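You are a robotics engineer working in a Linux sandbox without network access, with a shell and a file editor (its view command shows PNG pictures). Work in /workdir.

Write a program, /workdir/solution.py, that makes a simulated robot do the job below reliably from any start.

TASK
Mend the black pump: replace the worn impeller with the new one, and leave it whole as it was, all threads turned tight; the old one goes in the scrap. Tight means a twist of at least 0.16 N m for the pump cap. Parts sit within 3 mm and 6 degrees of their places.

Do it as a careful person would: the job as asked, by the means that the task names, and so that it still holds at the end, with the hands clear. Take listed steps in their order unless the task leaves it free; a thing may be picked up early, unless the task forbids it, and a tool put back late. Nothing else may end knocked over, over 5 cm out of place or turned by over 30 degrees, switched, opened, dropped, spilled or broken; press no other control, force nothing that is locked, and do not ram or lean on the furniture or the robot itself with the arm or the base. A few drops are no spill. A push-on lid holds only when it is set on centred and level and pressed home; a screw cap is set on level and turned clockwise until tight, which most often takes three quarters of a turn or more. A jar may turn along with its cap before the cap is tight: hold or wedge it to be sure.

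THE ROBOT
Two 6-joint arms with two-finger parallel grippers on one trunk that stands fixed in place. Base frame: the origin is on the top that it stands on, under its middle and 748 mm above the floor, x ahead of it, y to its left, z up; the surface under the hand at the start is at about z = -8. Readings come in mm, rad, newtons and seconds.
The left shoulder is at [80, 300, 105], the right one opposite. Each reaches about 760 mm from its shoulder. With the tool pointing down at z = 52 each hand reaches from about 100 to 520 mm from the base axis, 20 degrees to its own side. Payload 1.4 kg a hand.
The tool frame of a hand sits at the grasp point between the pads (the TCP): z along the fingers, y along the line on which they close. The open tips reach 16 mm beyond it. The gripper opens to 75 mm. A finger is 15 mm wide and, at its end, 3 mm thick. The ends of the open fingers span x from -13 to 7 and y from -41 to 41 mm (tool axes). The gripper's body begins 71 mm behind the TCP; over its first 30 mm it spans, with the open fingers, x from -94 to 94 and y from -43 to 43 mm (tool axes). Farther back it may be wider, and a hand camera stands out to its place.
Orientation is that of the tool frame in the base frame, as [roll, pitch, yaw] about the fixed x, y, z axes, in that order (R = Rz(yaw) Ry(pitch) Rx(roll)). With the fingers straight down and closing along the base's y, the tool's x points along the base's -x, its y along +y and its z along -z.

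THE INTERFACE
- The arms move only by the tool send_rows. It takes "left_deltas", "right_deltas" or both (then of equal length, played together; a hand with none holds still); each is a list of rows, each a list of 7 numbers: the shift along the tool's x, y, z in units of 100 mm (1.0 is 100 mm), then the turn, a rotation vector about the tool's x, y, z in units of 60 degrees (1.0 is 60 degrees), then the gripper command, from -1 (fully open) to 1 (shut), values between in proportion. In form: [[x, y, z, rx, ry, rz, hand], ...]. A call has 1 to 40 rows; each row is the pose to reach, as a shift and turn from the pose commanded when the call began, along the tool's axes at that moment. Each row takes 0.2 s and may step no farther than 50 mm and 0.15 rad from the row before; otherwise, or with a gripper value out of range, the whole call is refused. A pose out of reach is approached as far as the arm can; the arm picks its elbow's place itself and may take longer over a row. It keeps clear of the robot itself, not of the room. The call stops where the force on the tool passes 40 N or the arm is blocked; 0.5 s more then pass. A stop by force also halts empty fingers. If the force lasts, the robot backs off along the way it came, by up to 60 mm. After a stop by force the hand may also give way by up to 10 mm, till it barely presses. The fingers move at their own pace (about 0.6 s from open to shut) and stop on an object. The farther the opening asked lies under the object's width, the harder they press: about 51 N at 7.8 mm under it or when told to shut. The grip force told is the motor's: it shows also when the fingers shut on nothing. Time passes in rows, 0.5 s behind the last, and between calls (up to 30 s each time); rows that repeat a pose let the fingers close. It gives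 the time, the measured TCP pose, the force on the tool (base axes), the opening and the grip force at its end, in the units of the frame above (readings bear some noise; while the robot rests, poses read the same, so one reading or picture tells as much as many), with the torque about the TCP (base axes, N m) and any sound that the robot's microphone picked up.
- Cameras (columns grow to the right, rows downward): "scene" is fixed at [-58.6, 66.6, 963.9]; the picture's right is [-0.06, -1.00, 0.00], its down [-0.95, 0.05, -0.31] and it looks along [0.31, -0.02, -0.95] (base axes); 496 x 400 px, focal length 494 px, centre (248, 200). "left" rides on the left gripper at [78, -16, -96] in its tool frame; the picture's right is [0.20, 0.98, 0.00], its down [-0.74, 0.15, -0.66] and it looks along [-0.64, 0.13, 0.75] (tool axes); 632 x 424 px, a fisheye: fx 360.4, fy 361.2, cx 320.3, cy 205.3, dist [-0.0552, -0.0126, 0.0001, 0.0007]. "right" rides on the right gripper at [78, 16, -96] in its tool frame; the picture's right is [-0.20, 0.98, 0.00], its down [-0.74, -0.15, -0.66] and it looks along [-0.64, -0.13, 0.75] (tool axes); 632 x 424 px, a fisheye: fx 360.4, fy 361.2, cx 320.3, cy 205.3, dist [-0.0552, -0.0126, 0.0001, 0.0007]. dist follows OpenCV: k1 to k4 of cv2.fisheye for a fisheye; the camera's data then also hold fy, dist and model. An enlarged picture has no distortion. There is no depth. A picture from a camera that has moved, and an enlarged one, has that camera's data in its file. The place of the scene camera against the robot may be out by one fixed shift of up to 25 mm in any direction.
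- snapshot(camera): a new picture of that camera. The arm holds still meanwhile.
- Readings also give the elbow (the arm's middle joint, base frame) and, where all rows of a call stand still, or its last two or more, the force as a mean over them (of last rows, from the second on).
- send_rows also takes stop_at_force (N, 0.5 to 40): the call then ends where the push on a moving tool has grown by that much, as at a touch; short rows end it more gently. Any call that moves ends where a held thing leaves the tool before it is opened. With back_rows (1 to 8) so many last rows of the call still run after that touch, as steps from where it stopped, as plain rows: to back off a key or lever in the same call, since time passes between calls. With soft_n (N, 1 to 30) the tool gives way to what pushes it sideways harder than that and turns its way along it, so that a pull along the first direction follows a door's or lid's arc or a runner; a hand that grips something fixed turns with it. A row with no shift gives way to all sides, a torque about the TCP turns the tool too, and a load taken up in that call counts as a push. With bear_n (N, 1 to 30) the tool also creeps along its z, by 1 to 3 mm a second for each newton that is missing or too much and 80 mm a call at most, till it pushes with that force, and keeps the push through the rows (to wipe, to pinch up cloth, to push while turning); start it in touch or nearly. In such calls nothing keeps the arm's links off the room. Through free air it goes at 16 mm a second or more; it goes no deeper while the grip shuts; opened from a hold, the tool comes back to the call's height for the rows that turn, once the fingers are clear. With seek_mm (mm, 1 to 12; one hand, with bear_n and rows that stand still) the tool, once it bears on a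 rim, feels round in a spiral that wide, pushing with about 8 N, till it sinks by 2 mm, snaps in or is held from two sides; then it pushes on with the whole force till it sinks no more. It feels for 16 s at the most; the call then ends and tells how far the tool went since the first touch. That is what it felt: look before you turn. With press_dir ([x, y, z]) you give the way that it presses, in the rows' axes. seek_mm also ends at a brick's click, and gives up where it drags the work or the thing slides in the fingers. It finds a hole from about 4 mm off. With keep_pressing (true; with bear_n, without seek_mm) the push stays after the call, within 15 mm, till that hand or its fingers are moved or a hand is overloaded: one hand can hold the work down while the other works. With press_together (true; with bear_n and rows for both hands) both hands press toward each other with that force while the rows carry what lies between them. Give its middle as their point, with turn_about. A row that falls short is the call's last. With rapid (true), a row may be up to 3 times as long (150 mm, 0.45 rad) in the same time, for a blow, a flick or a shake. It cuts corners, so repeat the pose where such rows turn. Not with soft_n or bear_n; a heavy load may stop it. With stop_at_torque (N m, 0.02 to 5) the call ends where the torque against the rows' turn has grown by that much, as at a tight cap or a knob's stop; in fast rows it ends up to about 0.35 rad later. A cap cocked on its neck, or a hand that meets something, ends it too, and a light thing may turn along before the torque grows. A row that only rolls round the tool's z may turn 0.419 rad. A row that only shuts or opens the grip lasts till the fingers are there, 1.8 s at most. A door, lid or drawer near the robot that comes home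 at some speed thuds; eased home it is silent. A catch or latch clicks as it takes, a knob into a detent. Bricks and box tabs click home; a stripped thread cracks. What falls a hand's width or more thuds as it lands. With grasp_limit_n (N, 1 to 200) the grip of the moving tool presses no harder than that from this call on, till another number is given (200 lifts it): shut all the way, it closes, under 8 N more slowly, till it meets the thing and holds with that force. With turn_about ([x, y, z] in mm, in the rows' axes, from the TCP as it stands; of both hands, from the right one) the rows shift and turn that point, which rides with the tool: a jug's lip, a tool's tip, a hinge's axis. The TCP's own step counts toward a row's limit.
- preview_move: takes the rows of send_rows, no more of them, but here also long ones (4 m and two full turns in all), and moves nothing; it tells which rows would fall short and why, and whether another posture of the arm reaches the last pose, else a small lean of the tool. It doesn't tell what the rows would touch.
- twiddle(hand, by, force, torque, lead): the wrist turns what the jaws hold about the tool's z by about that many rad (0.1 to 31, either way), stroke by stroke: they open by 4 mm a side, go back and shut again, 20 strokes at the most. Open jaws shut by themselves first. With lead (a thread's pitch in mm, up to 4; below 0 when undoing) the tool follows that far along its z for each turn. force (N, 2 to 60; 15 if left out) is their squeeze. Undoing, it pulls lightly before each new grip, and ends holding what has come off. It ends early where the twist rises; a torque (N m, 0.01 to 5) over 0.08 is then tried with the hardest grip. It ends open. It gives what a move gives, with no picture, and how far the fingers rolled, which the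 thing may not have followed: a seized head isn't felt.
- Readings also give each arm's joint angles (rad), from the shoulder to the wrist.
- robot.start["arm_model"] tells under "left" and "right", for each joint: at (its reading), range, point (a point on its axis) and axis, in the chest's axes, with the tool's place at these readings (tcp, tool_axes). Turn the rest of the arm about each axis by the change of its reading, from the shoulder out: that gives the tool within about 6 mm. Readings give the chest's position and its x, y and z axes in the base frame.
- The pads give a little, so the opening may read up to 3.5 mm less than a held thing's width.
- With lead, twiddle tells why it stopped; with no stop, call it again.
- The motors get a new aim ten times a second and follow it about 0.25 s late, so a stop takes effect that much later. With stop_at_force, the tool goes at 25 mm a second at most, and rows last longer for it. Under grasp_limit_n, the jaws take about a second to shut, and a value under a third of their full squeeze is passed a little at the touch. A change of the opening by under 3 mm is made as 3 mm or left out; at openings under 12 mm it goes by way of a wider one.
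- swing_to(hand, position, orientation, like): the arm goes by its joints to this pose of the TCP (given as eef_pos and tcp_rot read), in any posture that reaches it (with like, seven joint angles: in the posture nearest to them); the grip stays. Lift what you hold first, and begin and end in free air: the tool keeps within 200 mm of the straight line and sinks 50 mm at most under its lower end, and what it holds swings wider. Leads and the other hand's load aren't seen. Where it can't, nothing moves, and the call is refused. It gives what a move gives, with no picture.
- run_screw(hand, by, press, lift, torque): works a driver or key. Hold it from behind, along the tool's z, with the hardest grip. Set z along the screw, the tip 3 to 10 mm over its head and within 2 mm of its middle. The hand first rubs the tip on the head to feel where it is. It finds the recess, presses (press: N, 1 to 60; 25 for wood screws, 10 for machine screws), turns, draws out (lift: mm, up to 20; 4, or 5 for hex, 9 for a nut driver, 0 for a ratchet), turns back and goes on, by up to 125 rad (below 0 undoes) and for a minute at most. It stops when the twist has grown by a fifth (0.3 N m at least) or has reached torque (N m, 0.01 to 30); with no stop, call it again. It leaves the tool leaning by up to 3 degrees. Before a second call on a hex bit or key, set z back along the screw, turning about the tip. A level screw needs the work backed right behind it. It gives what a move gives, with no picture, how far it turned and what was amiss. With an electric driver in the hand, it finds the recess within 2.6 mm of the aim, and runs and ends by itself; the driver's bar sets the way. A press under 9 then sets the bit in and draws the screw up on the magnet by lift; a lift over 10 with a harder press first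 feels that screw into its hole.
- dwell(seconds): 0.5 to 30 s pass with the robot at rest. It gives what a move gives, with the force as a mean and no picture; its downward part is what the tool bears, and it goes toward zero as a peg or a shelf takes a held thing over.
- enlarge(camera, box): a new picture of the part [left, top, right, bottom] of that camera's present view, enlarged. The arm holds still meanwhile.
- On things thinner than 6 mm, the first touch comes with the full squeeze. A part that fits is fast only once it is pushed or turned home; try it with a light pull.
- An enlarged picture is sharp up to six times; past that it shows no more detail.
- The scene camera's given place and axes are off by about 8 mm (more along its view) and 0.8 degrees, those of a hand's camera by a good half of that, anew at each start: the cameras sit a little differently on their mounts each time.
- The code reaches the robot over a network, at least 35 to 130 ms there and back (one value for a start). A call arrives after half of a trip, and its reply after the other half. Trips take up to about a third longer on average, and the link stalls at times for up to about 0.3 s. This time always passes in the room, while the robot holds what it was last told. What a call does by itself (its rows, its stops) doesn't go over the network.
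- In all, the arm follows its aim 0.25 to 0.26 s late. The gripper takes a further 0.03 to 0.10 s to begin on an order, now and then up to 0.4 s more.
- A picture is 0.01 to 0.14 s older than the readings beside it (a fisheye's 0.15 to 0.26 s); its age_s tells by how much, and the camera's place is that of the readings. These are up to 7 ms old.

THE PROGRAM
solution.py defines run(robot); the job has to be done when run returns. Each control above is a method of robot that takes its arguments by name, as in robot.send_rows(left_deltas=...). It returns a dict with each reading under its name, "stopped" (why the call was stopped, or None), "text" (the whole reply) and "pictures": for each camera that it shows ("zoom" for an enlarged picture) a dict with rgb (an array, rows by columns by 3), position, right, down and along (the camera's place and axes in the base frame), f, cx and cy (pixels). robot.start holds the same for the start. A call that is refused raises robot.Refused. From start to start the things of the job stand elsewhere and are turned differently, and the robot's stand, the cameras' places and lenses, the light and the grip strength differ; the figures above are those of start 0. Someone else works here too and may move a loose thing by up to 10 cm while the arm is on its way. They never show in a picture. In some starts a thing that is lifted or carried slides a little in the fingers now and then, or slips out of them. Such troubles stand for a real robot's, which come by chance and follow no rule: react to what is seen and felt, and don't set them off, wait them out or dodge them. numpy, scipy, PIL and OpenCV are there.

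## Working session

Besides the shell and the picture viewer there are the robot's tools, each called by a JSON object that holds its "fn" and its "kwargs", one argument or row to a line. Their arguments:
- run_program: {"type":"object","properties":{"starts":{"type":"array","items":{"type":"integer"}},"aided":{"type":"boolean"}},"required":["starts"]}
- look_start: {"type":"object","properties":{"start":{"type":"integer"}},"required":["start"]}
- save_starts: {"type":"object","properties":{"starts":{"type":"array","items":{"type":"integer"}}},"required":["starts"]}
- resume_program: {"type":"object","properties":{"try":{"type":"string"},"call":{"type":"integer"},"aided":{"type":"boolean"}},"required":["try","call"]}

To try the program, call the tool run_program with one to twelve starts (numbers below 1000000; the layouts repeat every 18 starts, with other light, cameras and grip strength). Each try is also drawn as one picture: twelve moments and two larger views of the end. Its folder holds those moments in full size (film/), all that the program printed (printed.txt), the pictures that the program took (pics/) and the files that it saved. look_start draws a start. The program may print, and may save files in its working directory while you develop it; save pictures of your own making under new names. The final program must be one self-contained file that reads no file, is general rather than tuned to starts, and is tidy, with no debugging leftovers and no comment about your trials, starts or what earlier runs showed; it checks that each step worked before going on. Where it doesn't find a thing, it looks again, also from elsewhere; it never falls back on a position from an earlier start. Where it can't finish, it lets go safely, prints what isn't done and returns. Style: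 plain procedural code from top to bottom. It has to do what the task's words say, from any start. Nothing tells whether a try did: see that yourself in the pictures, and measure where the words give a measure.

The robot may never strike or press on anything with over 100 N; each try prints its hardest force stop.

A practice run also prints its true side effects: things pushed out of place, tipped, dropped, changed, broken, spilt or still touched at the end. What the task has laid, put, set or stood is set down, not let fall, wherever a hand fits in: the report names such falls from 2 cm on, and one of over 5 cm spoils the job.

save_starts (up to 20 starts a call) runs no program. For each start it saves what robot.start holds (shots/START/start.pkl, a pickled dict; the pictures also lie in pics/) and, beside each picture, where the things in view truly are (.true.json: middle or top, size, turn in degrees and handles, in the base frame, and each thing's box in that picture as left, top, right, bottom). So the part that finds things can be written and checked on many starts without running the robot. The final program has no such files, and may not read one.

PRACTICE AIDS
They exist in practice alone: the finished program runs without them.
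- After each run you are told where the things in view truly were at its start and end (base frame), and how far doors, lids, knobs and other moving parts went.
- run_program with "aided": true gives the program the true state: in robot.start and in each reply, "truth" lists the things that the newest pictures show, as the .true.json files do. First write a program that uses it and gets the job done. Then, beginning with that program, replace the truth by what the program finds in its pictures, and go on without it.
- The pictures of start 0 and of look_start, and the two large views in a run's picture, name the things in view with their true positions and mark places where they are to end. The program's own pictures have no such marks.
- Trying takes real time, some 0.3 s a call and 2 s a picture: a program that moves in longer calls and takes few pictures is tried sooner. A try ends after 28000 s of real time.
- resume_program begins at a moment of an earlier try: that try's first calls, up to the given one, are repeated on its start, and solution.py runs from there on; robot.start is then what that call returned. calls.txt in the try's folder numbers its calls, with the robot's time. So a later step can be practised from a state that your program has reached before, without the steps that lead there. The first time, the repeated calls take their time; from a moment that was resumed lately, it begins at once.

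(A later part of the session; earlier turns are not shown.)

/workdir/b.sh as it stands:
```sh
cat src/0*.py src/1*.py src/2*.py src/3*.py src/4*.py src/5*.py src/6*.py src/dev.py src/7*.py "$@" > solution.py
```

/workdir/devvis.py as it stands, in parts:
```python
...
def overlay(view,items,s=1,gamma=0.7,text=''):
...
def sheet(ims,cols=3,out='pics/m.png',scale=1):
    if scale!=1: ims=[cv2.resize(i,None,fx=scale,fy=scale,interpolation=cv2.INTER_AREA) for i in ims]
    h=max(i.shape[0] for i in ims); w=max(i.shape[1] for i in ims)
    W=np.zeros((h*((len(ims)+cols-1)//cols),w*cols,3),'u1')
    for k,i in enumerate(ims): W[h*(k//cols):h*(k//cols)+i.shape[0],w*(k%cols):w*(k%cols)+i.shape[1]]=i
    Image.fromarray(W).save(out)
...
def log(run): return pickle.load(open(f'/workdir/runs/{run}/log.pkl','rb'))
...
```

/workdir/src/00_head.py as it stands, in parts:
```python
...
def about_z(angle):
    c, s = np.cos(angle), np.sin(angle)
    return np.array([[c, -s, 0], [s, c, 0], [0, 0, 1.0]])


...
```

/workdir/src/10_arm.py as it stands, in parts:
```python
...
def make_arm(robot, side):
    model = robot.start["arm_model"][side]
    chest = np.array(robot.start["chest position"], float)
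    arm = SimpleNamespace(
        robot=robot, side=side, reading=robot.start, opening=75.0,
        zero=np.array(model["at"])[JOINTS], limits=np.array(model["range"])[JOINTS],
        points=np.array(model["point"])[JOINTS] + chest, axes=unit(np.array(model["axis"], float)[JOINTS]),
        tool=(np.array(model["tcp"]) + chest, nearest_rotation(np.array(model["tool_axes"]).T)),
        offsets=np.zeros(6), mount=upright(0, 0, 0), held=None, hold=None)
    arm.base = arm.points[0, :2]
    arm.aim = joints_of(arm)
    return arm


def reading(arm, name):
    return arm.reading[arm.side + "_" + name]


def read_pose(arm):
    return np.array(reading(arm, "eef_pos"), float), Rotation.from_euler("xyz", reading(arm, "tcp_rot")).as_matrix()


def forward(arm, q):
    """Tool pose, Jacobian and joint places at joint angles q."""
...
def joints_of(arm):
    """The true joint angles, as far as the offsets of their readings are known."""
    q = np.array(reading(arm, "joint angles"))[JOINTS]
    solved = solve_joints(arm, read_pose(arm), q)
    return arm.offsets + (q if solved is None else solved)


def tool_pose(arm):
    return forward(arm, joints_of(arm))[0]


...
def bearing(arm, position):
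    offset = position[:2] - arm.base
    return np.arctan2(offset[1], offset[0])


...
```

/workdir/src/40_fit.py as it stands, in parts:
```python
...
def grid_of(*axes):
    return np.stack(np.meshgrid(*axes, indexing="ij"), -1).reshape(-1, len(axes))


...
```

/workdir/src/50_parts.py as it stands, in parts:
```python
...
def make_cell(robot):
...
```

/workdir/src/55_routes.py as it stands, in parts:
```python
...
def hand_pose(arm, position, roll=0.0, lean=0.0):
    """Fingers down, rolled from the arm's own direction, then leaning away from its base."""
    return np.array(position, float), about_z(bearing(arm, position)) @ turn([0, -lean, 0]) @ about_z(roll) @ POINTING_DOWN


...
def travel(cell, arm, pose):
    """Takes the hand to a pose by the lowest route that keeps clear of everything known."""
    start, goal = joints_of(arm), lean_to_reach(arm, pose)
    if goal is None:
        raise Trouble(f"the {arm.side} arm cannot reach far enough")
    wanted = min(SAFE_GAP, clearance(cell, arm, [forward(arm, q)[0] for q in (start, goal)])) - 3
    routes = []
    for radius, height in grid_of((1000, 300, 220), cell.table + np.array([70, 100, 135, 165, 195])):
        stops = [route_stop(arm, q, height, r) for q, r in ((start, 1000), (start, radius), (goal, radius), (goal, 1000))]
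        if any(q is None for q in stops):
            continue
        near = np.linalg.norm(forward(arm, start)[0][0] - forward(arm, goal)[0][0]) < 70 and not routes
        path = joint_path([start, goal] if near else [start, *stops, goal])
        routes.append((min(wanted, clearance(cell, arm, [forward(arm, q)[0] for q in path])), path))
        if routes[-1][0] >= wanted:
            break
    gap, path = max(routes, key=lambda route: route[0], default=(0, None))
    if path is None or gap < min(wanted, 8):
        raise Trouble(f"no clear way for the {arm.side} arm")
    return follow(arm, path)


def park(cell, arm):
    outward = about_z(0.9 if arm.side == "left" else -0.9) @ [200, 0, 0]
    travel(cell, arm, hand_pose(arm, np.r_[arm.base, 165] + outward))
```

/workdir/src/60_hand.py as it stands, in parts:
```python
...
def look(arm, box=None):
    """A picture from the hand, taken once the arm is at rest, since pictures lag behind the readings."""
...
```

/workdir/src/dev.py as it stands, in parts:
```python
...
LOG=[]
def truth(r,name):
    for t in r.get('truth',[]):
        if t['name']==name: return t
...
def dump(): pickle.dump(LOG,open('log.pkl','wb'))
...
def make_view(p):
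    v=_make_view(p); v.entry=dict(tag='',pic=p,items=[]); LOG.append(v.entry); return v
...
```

View /workdir/pics/m.png

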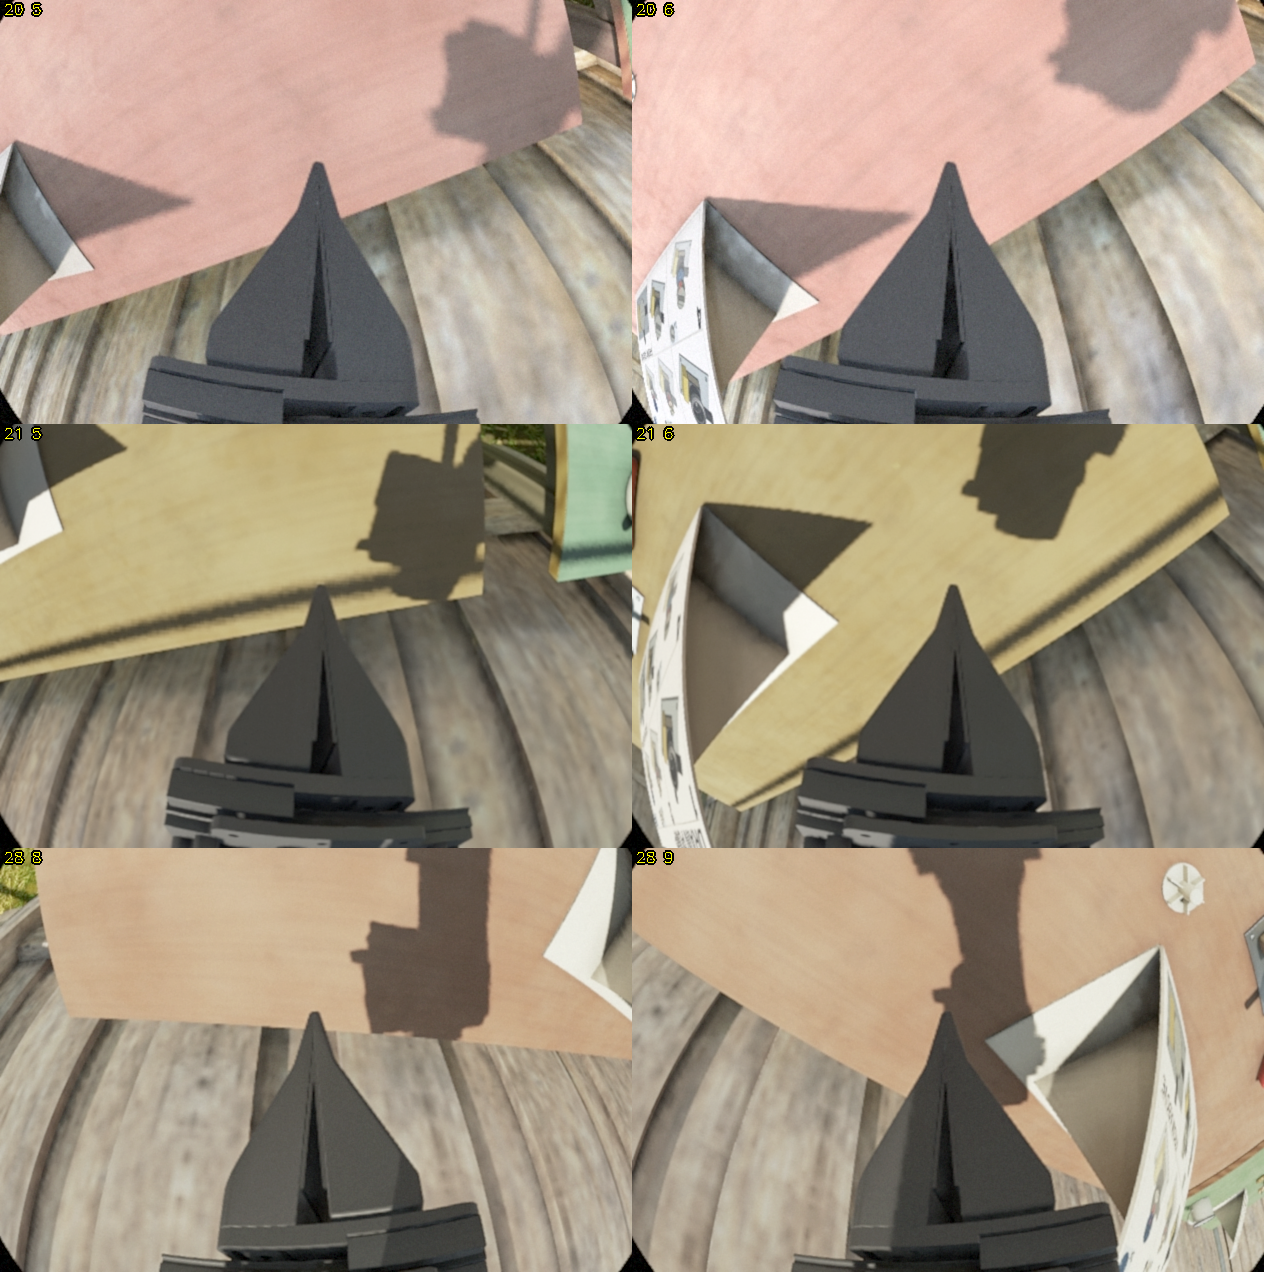

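```bash
cd /workdir
python3 - <<'E'
s=open('src/55_routes.py').read()
s=s[:s.index('def park')]+'''def park(cell, arm, roll=0.0):
    """Draws the hand in along the way it stood at first, which is known to be free."""
    travel(cell, arm, hand_pose(arm, np.r_[arm.base, 165] + about_z(arm.home) @ [150, 0, 0], roll))


'''
s=s.replace('''    routes = []
    for radius, height in grid_of((1000, 300, 220), cell''','''    inner = min(np.linalg.norm(forward(arm, q)[0][0][:2] - arm.base) for q in (start, goal))
    routes = []
    for radius, height in grid_of((inner, 220, 1000), cell''')
open('src/55_routes.py','w').write(s)
s=open('src/10_arm.py').read()
s=s.replace('''    arm.aim = joints_of(arm)
    return arm''','''    arm.home = bearing(arm, read_pose(arm)[0])
    arm.aim = joints_of(arm)
    return arm''')
open('src/10_arm.py','w').write(s)
E
cat > e27.py <<'E'
def run(robot):
    cell=make_cell(robot); T={t['name']:t for t in robot.start['truth']}
    def tr(r): T.update({t['name']:t for t in r.get('truth',[])})
    def scene(box=None):
        r=robot.enlarge(camera='scene',box=box) if box else robot.snapshot(camera='scene')
        LOG.append(dict(tag='scene',pic=next(iter(r['pictures'].values())),items=[],box=box)); tr(r)
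    for a in cell.arms:
        a.opening=0; park(cell,a)
        if 'out of reach' in a.reading['text']: print('OOR')
    scene()
    for box in ([0,0,270,220],[226,0,496,220],[0,180,270,400],[226,180,496,400]): scene(box)
    for a in cell.arms:
        for roll in (0,1.1,-1.1):
            park(cell,a,roll); look(a,None,'hand'); tr(a.reading)
            if np.linalg.norm(tool_pose(a)[0][:2]-a.base)>160: print('r',roll,tool_pose(a)[0])
        park(cell,a)
    pickle.dump(T,open('truth.pkl','wb')); dump()
E
sh b.sh e27.py
```

```text
(no output)
```

{"fn": "run_program", "kwargs": {
  "starts": [30,31,32,33,34,35,36,37,38,39,40,41],
  "aided": true
}}

```text
start 30: the program ran to its end; ended at 47 s after 29 calls; force stops 0; side effects: none; picture: runs/035_start30/film.png
truly, at the start (base frame, mm): new impeller middle [593.0, -420.0, 10.0], turned 141.0 degrees; pump cap middle [374.0, -180.0, 92.0], turned 52.0 degrees; scrap tray top [108.0, -85.0, 2.0], turned -50.0 degrees; leaflet middle [579.0, -33.0, 130.0], turned -32.0 degrees; scrap middle [108.0, -85.0, 10.0], turned -50.0 degrees
truly, at the end (base frame, mm): new impeller middle [593.0, -420.0, 10.0], turned 141.0 degrees; pump cap middle [374.0, -180.0, 92.0], turned 52.0 degrees; scrap tray top [108.0, -85.0, 2.0], turned -50.0 degrees; scrap middle [108.0, -85.0, 10.0], turned -50.0 degrees

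start 31: the program ran to its end; ended at 48 s after 29 calls; force stops 0; side effects: none; picture: runs/035_start31/film.png
truly, at the start (base frame, mm): new impeller middle [225.0, -121.0, 3.0], turned 110.0 degrees; pump cap middle [298.0, 73.0, 86.0], turned 128.0 degrees; scrap tray top [263.0, 357.0, -5.0], turned -77.0 degrees; leaflet middle [516.0, 184.0, 124.0], turned -105.0 degrees; scrap middle [263.0, 357.0, 4.0], turned -77.0 degrees
truly, at the end (base frame, mm): new impeller middle [225.0, -121.0, 3.0], turned 110.0 degrees; pump cap middle [298.0, 73.0, 86.0], turned 128.0 degrees; scrap tray top [263.0, 357.0, -5.0], turned -77.0 degrees; scrap middle [263.0, 357.0, 4.0], turned -77.0 degrees; leaflet middle [516.0, 184.0, 124.0], turned -105.0 degrees

start 32: the program ran to its end; ended at 46 s after 29 calls; force stops 0; side effects: none; picture: runs/035_start32/film.png
truly, at the start (base frame, mm): new impeller middle [388.0, -382.0, 4.0], turned 137.0 degrees; pump cap middle [292.0, -264.0, 86.0], turned -51.0 degrees; scrap tray top [154.0, -161.0, -4.0], turned -49.0 degrees; leaflet middle [488.0, -126.0, 125.0], turned -64.0 degrees; scrap middle [154.0, -161.0, 5.0], turned -49.0 degrees
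truly, at the end (base frame, mm): new impeller middle [388.0, -382.0, 4.0], turned 137.0 degrees; pump cap middle [292.0, -264.0, 86.0], turned -51.0 degrees; scrap tray top [154.0, -161.0, -4.0], turned -49.0 degrees; scrap middle [154.0, -161.0, 5.0], turned -49.0 degrees; leaflet middle [488.0, -126.0, 125.0], turned -64.0 degrees

start 33: the program ran to its end; ended at 46 s after 29 calls; force stops 0; side effects: none; picture: runs/035_start33/film.png
truly, at the start (base frame, mm): new impeller middle [508.0, -269.0, 3.0], turned 7.0 degrees; pump cap middle [381.0, -206.0, 85.0], turned 96.0 degrees; scrap tray top [106.0, -101.0, -5.0], turned -72.0 degrees; leaflet middle [619.0, -28.0, 123.0], turned -52.0 degrees; scrap middle [106.0, -101.0, 3.0], turned -72.0 degrees
truly, at the end (base frame, mm): new impeller middle [508.0, -269.0, 3.0], turned 7.0 degrees; pump cap middle [381.0, -206.0, 85.0], turned 96.0 degrees; scrap tray top [106.0, -101.0, -5.0], turned -72.0 degrees; scrap middle [106.0, -101.0, 3.0], turned -72.0 degrees

start 34: the program ran to its end; ended at 48 s after 29 calls; force stops 0; side effects: none; picture: runs/035_start34/film.png
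truly, at the start (base frame, mm): new impeller middle [417.0, -55.0, 11.0], turned -175.0 degrees; pump cap middle [318.0, -154.0, 93.0], turned -83.0 degrees; scrap tray top [369.0, 121.0, 3.0], turned -95.0 degrees; scrap middle [369.0, 121.0, 12.0], turned -95.0 degrees; leaflet middle [601.0, -63.0, 132.0], turned -82.0 degrees
truly, at the end (base frame, mm): new impeller middle [417.0, -55.0, 11.0], turned -175.0 degrees; pump cap middle [318.0, -154.0, 93.0], turned -83.0 degrees; scrap tray top [369.0, 121.0, 3.0], turned -95.0 degrees; scrap middle [369.0, 121.0, 12.0], turned -95.0 degrees

start 35: the program ran to its end; ended at 47 s after 29 calls; force stops 0; side effects: none; picture: runs/035_start35/film.png
truly, at the start (base frame, mm): new impeller middle [405.0, -123.0, 2.0], turned -130.0 degrees; pump cap middle [353.0, -236.0, 85.0], turned 93.0 degrees; scrap tray top [147.0, -111.0, -6.0], turned -21.0 degrees; leaflet middle [559.0, -36.0, 123.0], turned -39.0 degrees; scrap middle [147.0, -111.0, 3.0], turned -21.0 degrees
truly, at the end (base frame, mm): new impeller middle [405.0, -123.0, 2.0], turned -130.0 degrees; pump cap middle [353.0, -236.0, 85.0], turned 93.0 degrees; scrap tray top [147.0, -111.0, -6.0], turned -21.0 degrees; scrap middle [147.0, -111.0, 3.0], turned -21.0 degrees; leaflet middle [559.0, -36.0, 123.0], turned -39.0 degrees

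start 36: the program ran to its end; ended at 46 s after 29 calls; force stops 0; side effects: none; picture: runs/035_start36/film.png
truly, at the start (base frame, mm): new impeller middle [253.0, -163.0, 4.0], turned 133.0 degrees; pump cap middle [287.0, 86.0, 86.0], turned -56.0 degrees; scrap tray top [191.0, 251.0, -4.0], turned -117.0 degrees; scrap middle [191.0, 251.0, 5.0], turned -117.0 degrees; leaflet middle [571.0, 74.0, 125.0], turned -102.0 degrees
truly, at the end (base frame, mm): new impeller middle [253.0, -163.0, 4.0], turned 133.0 degrees; pump cap middle [287.0, 86.0, 86.0], turned -56.0 degrees; scrap tray top [191.0, 251.0, -4.0], turned -117.0 degrees; scrap middle [191.0, 251.0, 5.0], turned -117.0 degrees; leaflet middle [571.0, 74.0, 125.0], turned -102.0 degrees

start 37: the program ran to its end; ended at 47 s after 29 calls; force stops 0; side effects: none; picture: runs/035_start37/film.png
truly, at the start (base frame, mm): new impeller middle [366.0, -184.0, 11.0], turned -179.0 degrees; pump cap middle [285.0, 82.0, 94.0], turned 67.0 degrees; scrap tray top [316.0, 327.0, 3.0], turned -80.0 degrees; scrap middle [316.0, 327.0, 12.0], turned -80.0 degrees; leaflet middle [543.0, 134.0, 132.0], turned -88.0 degrees
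truly, at the end (base frame, mm): new impeller middle [366.0, -184.0, 11.0], turned -179.0 degrees; pump cap middle [285.0, 82.0, 94.0], turned 67.0 degrees; scrap tray top [316.0, 327.0, 3.0], turned -80.0 degrees; scrap middle [316.0, 327.0, 12.0], turned -80.0 degrees; leaflet middle [543.0, 134.0, 132.0], turned -88.0 degrees

start 38: the program ran to its end; ended at 46 s after 29 calls; force stops 0; side effects: none; picture: runs/035_start38/film.png
truly, at the start (base frame, mm): new impeller middle [234.0, -67.0, 12.0], turned 45.0 degrees; pump cap middle [298.0, -185.0, 95.0], turned 134.0 degrees; scrap tray top [112.0, -120.0, 4.0], turned -26.0 degrees; leaflet middle [583.0, -73.0, 133.0], turned -52.0 degrees; scrap middle [112.0, -120.0, 12.0], turned -26.0 degrees
truly, at the end (base frame, mm): new impeller middle [234.0, -67.0, 12.0], turned 45.0 degrees; pump cap middle [298.0, -185.0, 95.0], turned 134.0 degrees; scrap tray top [112.0, -120.0, 4.0], turned -26.0 degrees; scrap middle [112.0, -120.0, 12.0], turned -26.0 degrees; leaflet middle [583.0, -73.0, 133.0], turned -52.0 degrees

start 39: the program ran to its end; ended at 48 s after 29 calls; force stops 0; side effects: none; picture: runs/035_start39/film.png
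truly, at the start (base frame, mm): new impeller middle [511.0, -306.0, 3.0], turned 14.0 degrees; pump cap middle [402.0, -195.0, 84.0], turned -40.0 degrees; scrap tray top [232.0, -121.0, -5.0], turned -22.0 degrees; scrap middle [232.0, -121.0, 3.0], turned -22.0 degrees; leaflet middle [476.0, -28.0, 124.0], turned -44.0 degrees
truly, at the end (base frame, mm): new impeller middle [511.0, -306.0, 3.0], turned 14.0 degrees; pump cap middle [402.0, -195.0, 84.0], turned -40.0 degrees; scrap tray top [232.0, -121.0, -5.0], turned -22.0 degrees; scrap middle [232.0, -121.0, 3.0], turned -22.0 degrees; leaflet middle [476.0, -28.0, 124.0], turned -44.0 degrees

start 40: the program ran to its end; ended at 46 s after 29 calls; force stops 0; side effects: none; picture: runs/035_start40/film.png
truly, at the start (base frame, mm): new impeller middle [236.0, -372.0, 3.0], turned -105.0 degrees; pump cap middle [343.0, -224.0, 85.0], turned 94.0 degrees; scrap tray top [266.0, 51.0, -5.0], turned -69.0 degrees; scrap middle [266.0, 51.0, 3.0], turned -69.0 degrees; leaflet middle [613.0, -97.0, 123.0], turned -53.0 degrees
truly, at the end (base frame, mm): new impeller middle [236.0, -372.0, 3.0], turned -105.0 degrees; pump cap middle [343.0, -224.0, 85.0], turned 94.0 degrees; scrap tray top [266.0, 51.0, -5.0], turned -69.0 degrees; scrap middle [266.0, 51.0, 3.0], turned -69.0 degrees

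start 41: the program ran to its end; ended at 46 s after 29 calls; force stops 0; side effects: none; picture: runs/035_start41/film.png
truly, at the start (base frame, mm): new impeller middle [494.0, -201.0, 5.0], turned -81.0 degrees; pump cap middle [351.0, -176.0, 86.0], turned -46.0 degrees; scrap tray top [125.0, -84.0, -3.0], turned -29.0 degrees; leaflet middle [579.0, -8.0, 125.0], turned -50.0 degrees; scrap middle [125.0, -84.0, 5.0], turned -29.0 degrees
truly, at the end (base frame, mm): new impeller middle [494.0, -201.0, 5.0], turned -81.0 degrees; pump cap middle [351.0, -176.0, 86.0], turned -46.0 degrees; scrap tray top [125.0, -84.0, -3.0], turned -29.0 degrees; scrap middle [125.0, -84.0, 5.0], turned -29.0 degrees
```

{"fn": "run_program", "kwargs": {
  "starts": [42,43,44,45,46,47,48,49,50,51,52,53],
  "aided": true
}}

```text
start 42: the program ran to its end; ended at 46 s after 29 calls; force stops 0; side effects: none; picture: runs/036_start42/film.png
truly, at the start (base frame, mm): new impeller middle [349.0, -457.0, 11.0], turned 100.0 degrees; pump cap middle [246.0, -289.0, 93.0], turned -88.0 degrees; scrap tray top [121.0, -136.0, 3.0], turned -94.0 degrees; leaflet middle [525.0, -250.0, 132.0], turned -91.0 degrees; scrap middle [121.0, -136.0, 12.0], turned -94.0 degrees; enamel mug middle [574.0, 603.0, 39.0], turned -48.0 degrees
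truly, at the end (base frame, mm): new impeller middle [349.0, -457.0, 11.0], turned 100.0 degrees; pump cap middle [246.0, -289.0, 93.0], turned -88.0 degrees; scrap tray top [121.0, -136.0, 3.0], turned -94.0 degrees; scrap middle [121.0, -136.0, 12.0], turned -94.0 degrees; leaflet middle [525.0, -250.0, 132.0], turned -91.0 degrees

start 43: the program ran to its end; ended at 45 s after 29 calls; force stops 0; side effects: none; picture: runs/036_start43/film.png
truly, at the start (base frame, mm): new impeller middle [447.0, -431.0, 3.0], turned -68.0 degrees; pump cap middle [311.0, -203.0, 84.0], turned -46.0 degrees; scrap tray top [196.0, -61.0, -5.0], turned -65.0 degrees; leaflet middle [554.0, -131.0, 123.0], turned -54.0 degrees; scrap middle [196.0, -61.0, 3.0], turned -65.0 degrees
truly, at the end (base frame, mm): new impeller middle [447.0, -431.0, 3.0], turned -68.0 degrees; pump cap middle [311.0, -203.0, 84.0], turned -46.0 degrees; scrap tray top [196.0, -61.0, -5.0], turned -65.0 degrees; scrap middle [196.0, -61.0, 3.0], turned -65.0 degrees; leaflet middle [554.0, -131.0, 123.0], turned -54.0 degrees

start 44: the program ran to its end; ended at 47 s after 29 calls; force stops 0; side effects: none; picture: runs/036_start44/film.png
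truly, at the start (base frame, mm): new impeller middle [242.0, -56.0, 8.0], turned 75.0 degrees; pump cap middle [281.0, 121.0, 89.0], turned -130.0 degrees; scrap tray top [441.0, 334.0, 0.0], turned -156.0 degrees; scrap middle [441.0, 334.0, 8.0], turned -156.0 degrees; leaflet middle [529.0, -59.0, 128.0], turned -120.0 degrees
truly, at the end (base frame, mm): new impeller middle [242.0, -56.0, 8.0], turned 75.0 degrees; pump cap middle [281.0, 121.0, 89.0], turned -130.0 degrees; scrap tray top [441.0, 334.0, 0.0], turned -156.0 degrees; scrap middle [441.0, 334.0, 8.0], turned -156.0 degrees; leaflet middle [529.0, -59.0, 128.0], turned -120.0 degrees

start 45: the program ran to its end; ended at 46 s after 29 calls; force stops 0; side effects: none; picture: runs/036_start45/film.png
truly, at the start (base frame, mm): new impeller middle [188.0, -35.0, 6.0], turned 128.0 degrees; pump cap middle [338.0, 151.0, 88.0], turned -60.0 degrees; scrap tray top [447.0, 389.0, -2.0], turned -108.0 degrees; scrap middle [447.0, 389.0, 7.0], turned -108.0 degrees; leaflet middle [510.0, 4.0, 127.0], turned -129.0 degrees
truly, at the end (base frame, mm): new impeller middle [188.0, -35.0, 6.0], turned 128.0 degrees; pump cap middle [338.0, 151.0, 88.0], turned -60.0 degrees; scrap tray top [447.0, 389.0, -2.0], turned -108.0 degrees; scrap middle [447.0, 389.0, 7.0], turned -108.0 degrees; leaflet middle [510.0, 4.0, 127.0], turned -129.0 degrees

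start 46: the program ran to its end; ended at 44 s after 29 calls; force stops 0; side effects: none; picture: runs/036_start46/film.png
truly, at the start (base frame, mm): new impeller middle [226.0, -76.0, 11.0], turned 131.0 degrees; pump cap middle [282.0, 118.0, 93.0], turned 8.0 degrees; scrap tray top [439.0, 244.0, 3.0], turned -161.0 degrees; scrap middle [439.0, 244.0, 11.0], turned -161.0 degrees; leaflet middle [513.0, -60.0, 131.0], turned -148.0 degrees
truly, at the end (base frame, mm): new impeller middle [226.0, -76.0, 11.0], turned 131.0 degrees; pump cap middle [282.0, 118.0, 93.0], turned 8.0 degrees; scrap tray top [439.0, 244.0, 3.0], turned -161.0 degrees; scrap middle [439.0, 244.0, 11.0], turned -161.0 degrees; leaflet middle [513.0, -60.0, 131.0], turned -148.0 degrees

start 47: the program ran to its end; ended at 49 s after 29 calls; force stops 0; side effects: none; picture: runs/036_start47/film.png
truly, at the start (base frame, mm): new impeller middle [340.0, -76.0, 4.0], turned 152.0 degrees; pump cap middle [313.0, 73.0, 87.0], turned 123.0 degrees; scrap tray top [205.0, 211.0, -4.0], turned -101.0 degrees; scrap middle [205.0, 211.0, 5.0], turned -101.0 degrees; leaflet middle [590.0, -62.0, 125.0], turned -114.0 degrees
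truly, at the end (base frame, mm): new impeller middle [340.0, -76.0, 4.0], turned 152.0 degrees; pump cap middle [313.0, 73.0, 87.0], turned 123.0 degrees; scrap tray top [205.0, 211.0, -4.0], turned -101.0 degrees; scrap middle [205.0, 211.0, 5.0], turned -101.0 degrees; leaflet middle [590.0, -62.0, 125.0], turned -114.0 degrees

start 48: the program ran to its end; ended at 47 s after 29 calls; force stops 0; side effects: none; picture: runs/036_start48/film.png
truly, at the start (base frame, mm): new impeller middle [593.0, -420.0, 10.0], turned 141.0 degrees; pump cap middle [374.0, -180.0, 92.0], turned 52.0 degrees; scrap tray top [108.0, -85.0, 2.0], turned -50.0 degrees; leaflet middle [579.0, -33.0, 130.0], turned -32.0 degrees; scrap middle [108.0, -85.0, 10.0], turned -50.0 degrees
truly, at the end (base frame, mm): new impeller middle [593.0, -420.0, 10.0], turned 141.0 degrees; pump cap middle [374.0, -180.0, 92.0], turned 52.0 degrees; scrap tray top [108.0, -85.0, 2.0], turned -50.0 degrees; scrap middle [108.0, -85.0, 10.0], turned -50.0 degrees

start 49: the program ran to its end; ended at 47 s after 29 calls; force stops 0; side effects: none; picture: runs/036_start49/film.png
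truly, at the start (base frame, mm): new impeller middle [225.0, -121.0, 3.0], turned 110.0 degrees; pump cap middle [298.0, 73.0, 86.0], turned 128.0 degrees; scrap tray top [263.0, 357.0, -5.0], turned -77.0 degrees; leaflet middle [516.0, 184.0, 124.0], turned -105.0 degrees; scrap middle [263.0, 357.0, 4.0], turned -77.0 degrees
truly, at the end (base frame, mm): new impeller middle [225.0, -121.0, 3.0], turned 110.0 degrees; pump cap middle [298.0, 73.0, 86.0], turned 128.0 degrees; scrap tray top [263.0, 357.0, -5.0], turned -77.0 degrees; scrap middle [263.0, 357.0, 4.0], turned -77.0 degrees; leaflet middle [516.0, 184.0, 124.0], turned -105.0 degrees

start 50: the program ran to its end; ended at 45 s after 29 calls; force stops 0; side effects: none; picture: runs/036_start50/film.png
truly, at the start (base frame, mm): new impeller middle [388.0, -382.0, 4.0], turned 137.0 degrees; pump cap middle [292.0, -264.0, 86.0], turned -51.0 degrees; scrap tray top [154.0, -161.0, -4.0], turned -49.0 degrees; leaflet middle [488.0, -126.0, 125.0], turned -64.0 degrees; scrap middle [154.0, -161.0, 5.0], turned -49.0 degrees
truly, at the end (base frame, mm): new impeller middle [388.0, -382.0, 4.0], turned 137.0 degrees; pump cap middle [292.0, -264.0, 86.0], turned -51.0 degrees; scrap tray top [154.0, -161.0, -4.0], turned -49.0 degrees; scrap middle [154.0, -161.0, 5.0], turned -49.0 degrees; leaflet middle [488.0, -126.0, 125.0], turned -64.0 degrees

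start 51: the program ran to its end; ended at 45 s after 29 calls; force stops 0; side effects: none; picture: runs/036_start51/film.png
truly, at the start (base frame, mm): new impeller middle [508.0, -269.0, 3.0], turned 7.0 degrees; pump cap middle [381.0, -206.0, 85.0], turned 96.0 degrees; scrap tray top [106.0, -101.0, -5.0], turned -72.0 degrees; leaflet middle [619.0, -28.0, 123.0], turned -52.0 degrees; scrap middle [106.0, -101.0, 3.0], turned -72.0 degrees
truly, at the end (base frame, mm): new impeller middle [508.0, -269.0, 3.0], turned 7.0 degrees; pump cap middle [381.0, -206.0, 85.0], turned 96.0 degrees; scrap tray top [106.0, -101.0, -5.0], turned -72.0 degrees; scrap middle [106.0, -101.0, 3.0], turned -72.0 degrees

start 52: the program ran to its end; ended at 49 s after 29 calls; force stops 0; side effects: none; picture: runs/036_start52/film.png
truly, at the start (base frame, mm): new impeller middle [417.0, -55.0, 11.0], turned -175.0 degrees; pump cap middle [318.0, -154.0, 93.0], turned -83.0 degrees; scrap tray top [369.0, 121.0, 3.0], turned -95.0 degrees; scrap middle [369.0, 121.0, 12.0], turned -95.0 degrees; leaflet middle [601.0, -63.0, 132.0], turned -82.0 degrees
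truly, at the end (base frame, mm): new impeller middle [417.0, -55.0, 11.0], turned -175.0 degrees; pump cap middle [318.0, -154.0, 93.0], turned -83.0 degrees; scrap tray top [369.0, 121.0, 3.0], turned -95.0 degrees; scrap middle [369.0, 121.0, 12.0], turned -95.0 degrees

start 53: the program ran to its end; ended at 46 s after 29 calls; force stops 0; side effects: none; picture: runs/036_start53/film.png
truly, at the start (base frame, mm): new impeller middle [405.0, -123.0, 2.0], turned -130.0 degrees; pump cap middle [353.0, -236.0, 85.0], turned 93.0 degrees; scrap tray top [147.0, -111.0, -6.0], turned -21.0 degrees; leaflet middle [559.0, -36.0, 123.0], turned -39.0 degrees; scrap middle [147.0, -111.0, 3.0], turned -21.0 degrees
truly, at the end (base frame, mm): new impeller middle [405.0, -123.0, 2.0], turned -130.0 degrees; pump cap middle [353.0, -236.0, 85.0], turned 93.0 degrees; scrap tray top [147.0, -111.0, -6.0], turned -21.0 degrees; scrap middle [147.0, -111.0, 3.0], turned -21.0 degrees; leaflet middle [559.0, -36.0, 123.0], turned -39.0 degrees
```

```bash
cd /workdir
cat > t.py <<'E'
from devvis import *
ims=[]
for s in (30,31,33,36):
    L=log(f'035_start{s}')
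    ims+=[overlay(make_view(L[i]['pic']),[],text=f'{s} {i}',gamma=1) for i in (0,5,6,7,8,9,10)]
ims=[cv2.resize(i,(316,212),interpolation=cv2.INTER_AREA) for i in ims]
sheet([ims[7*r+c] for c in range(7) for r in range(4)],4)
E
python3 t.py
```

```text
(no output)
```

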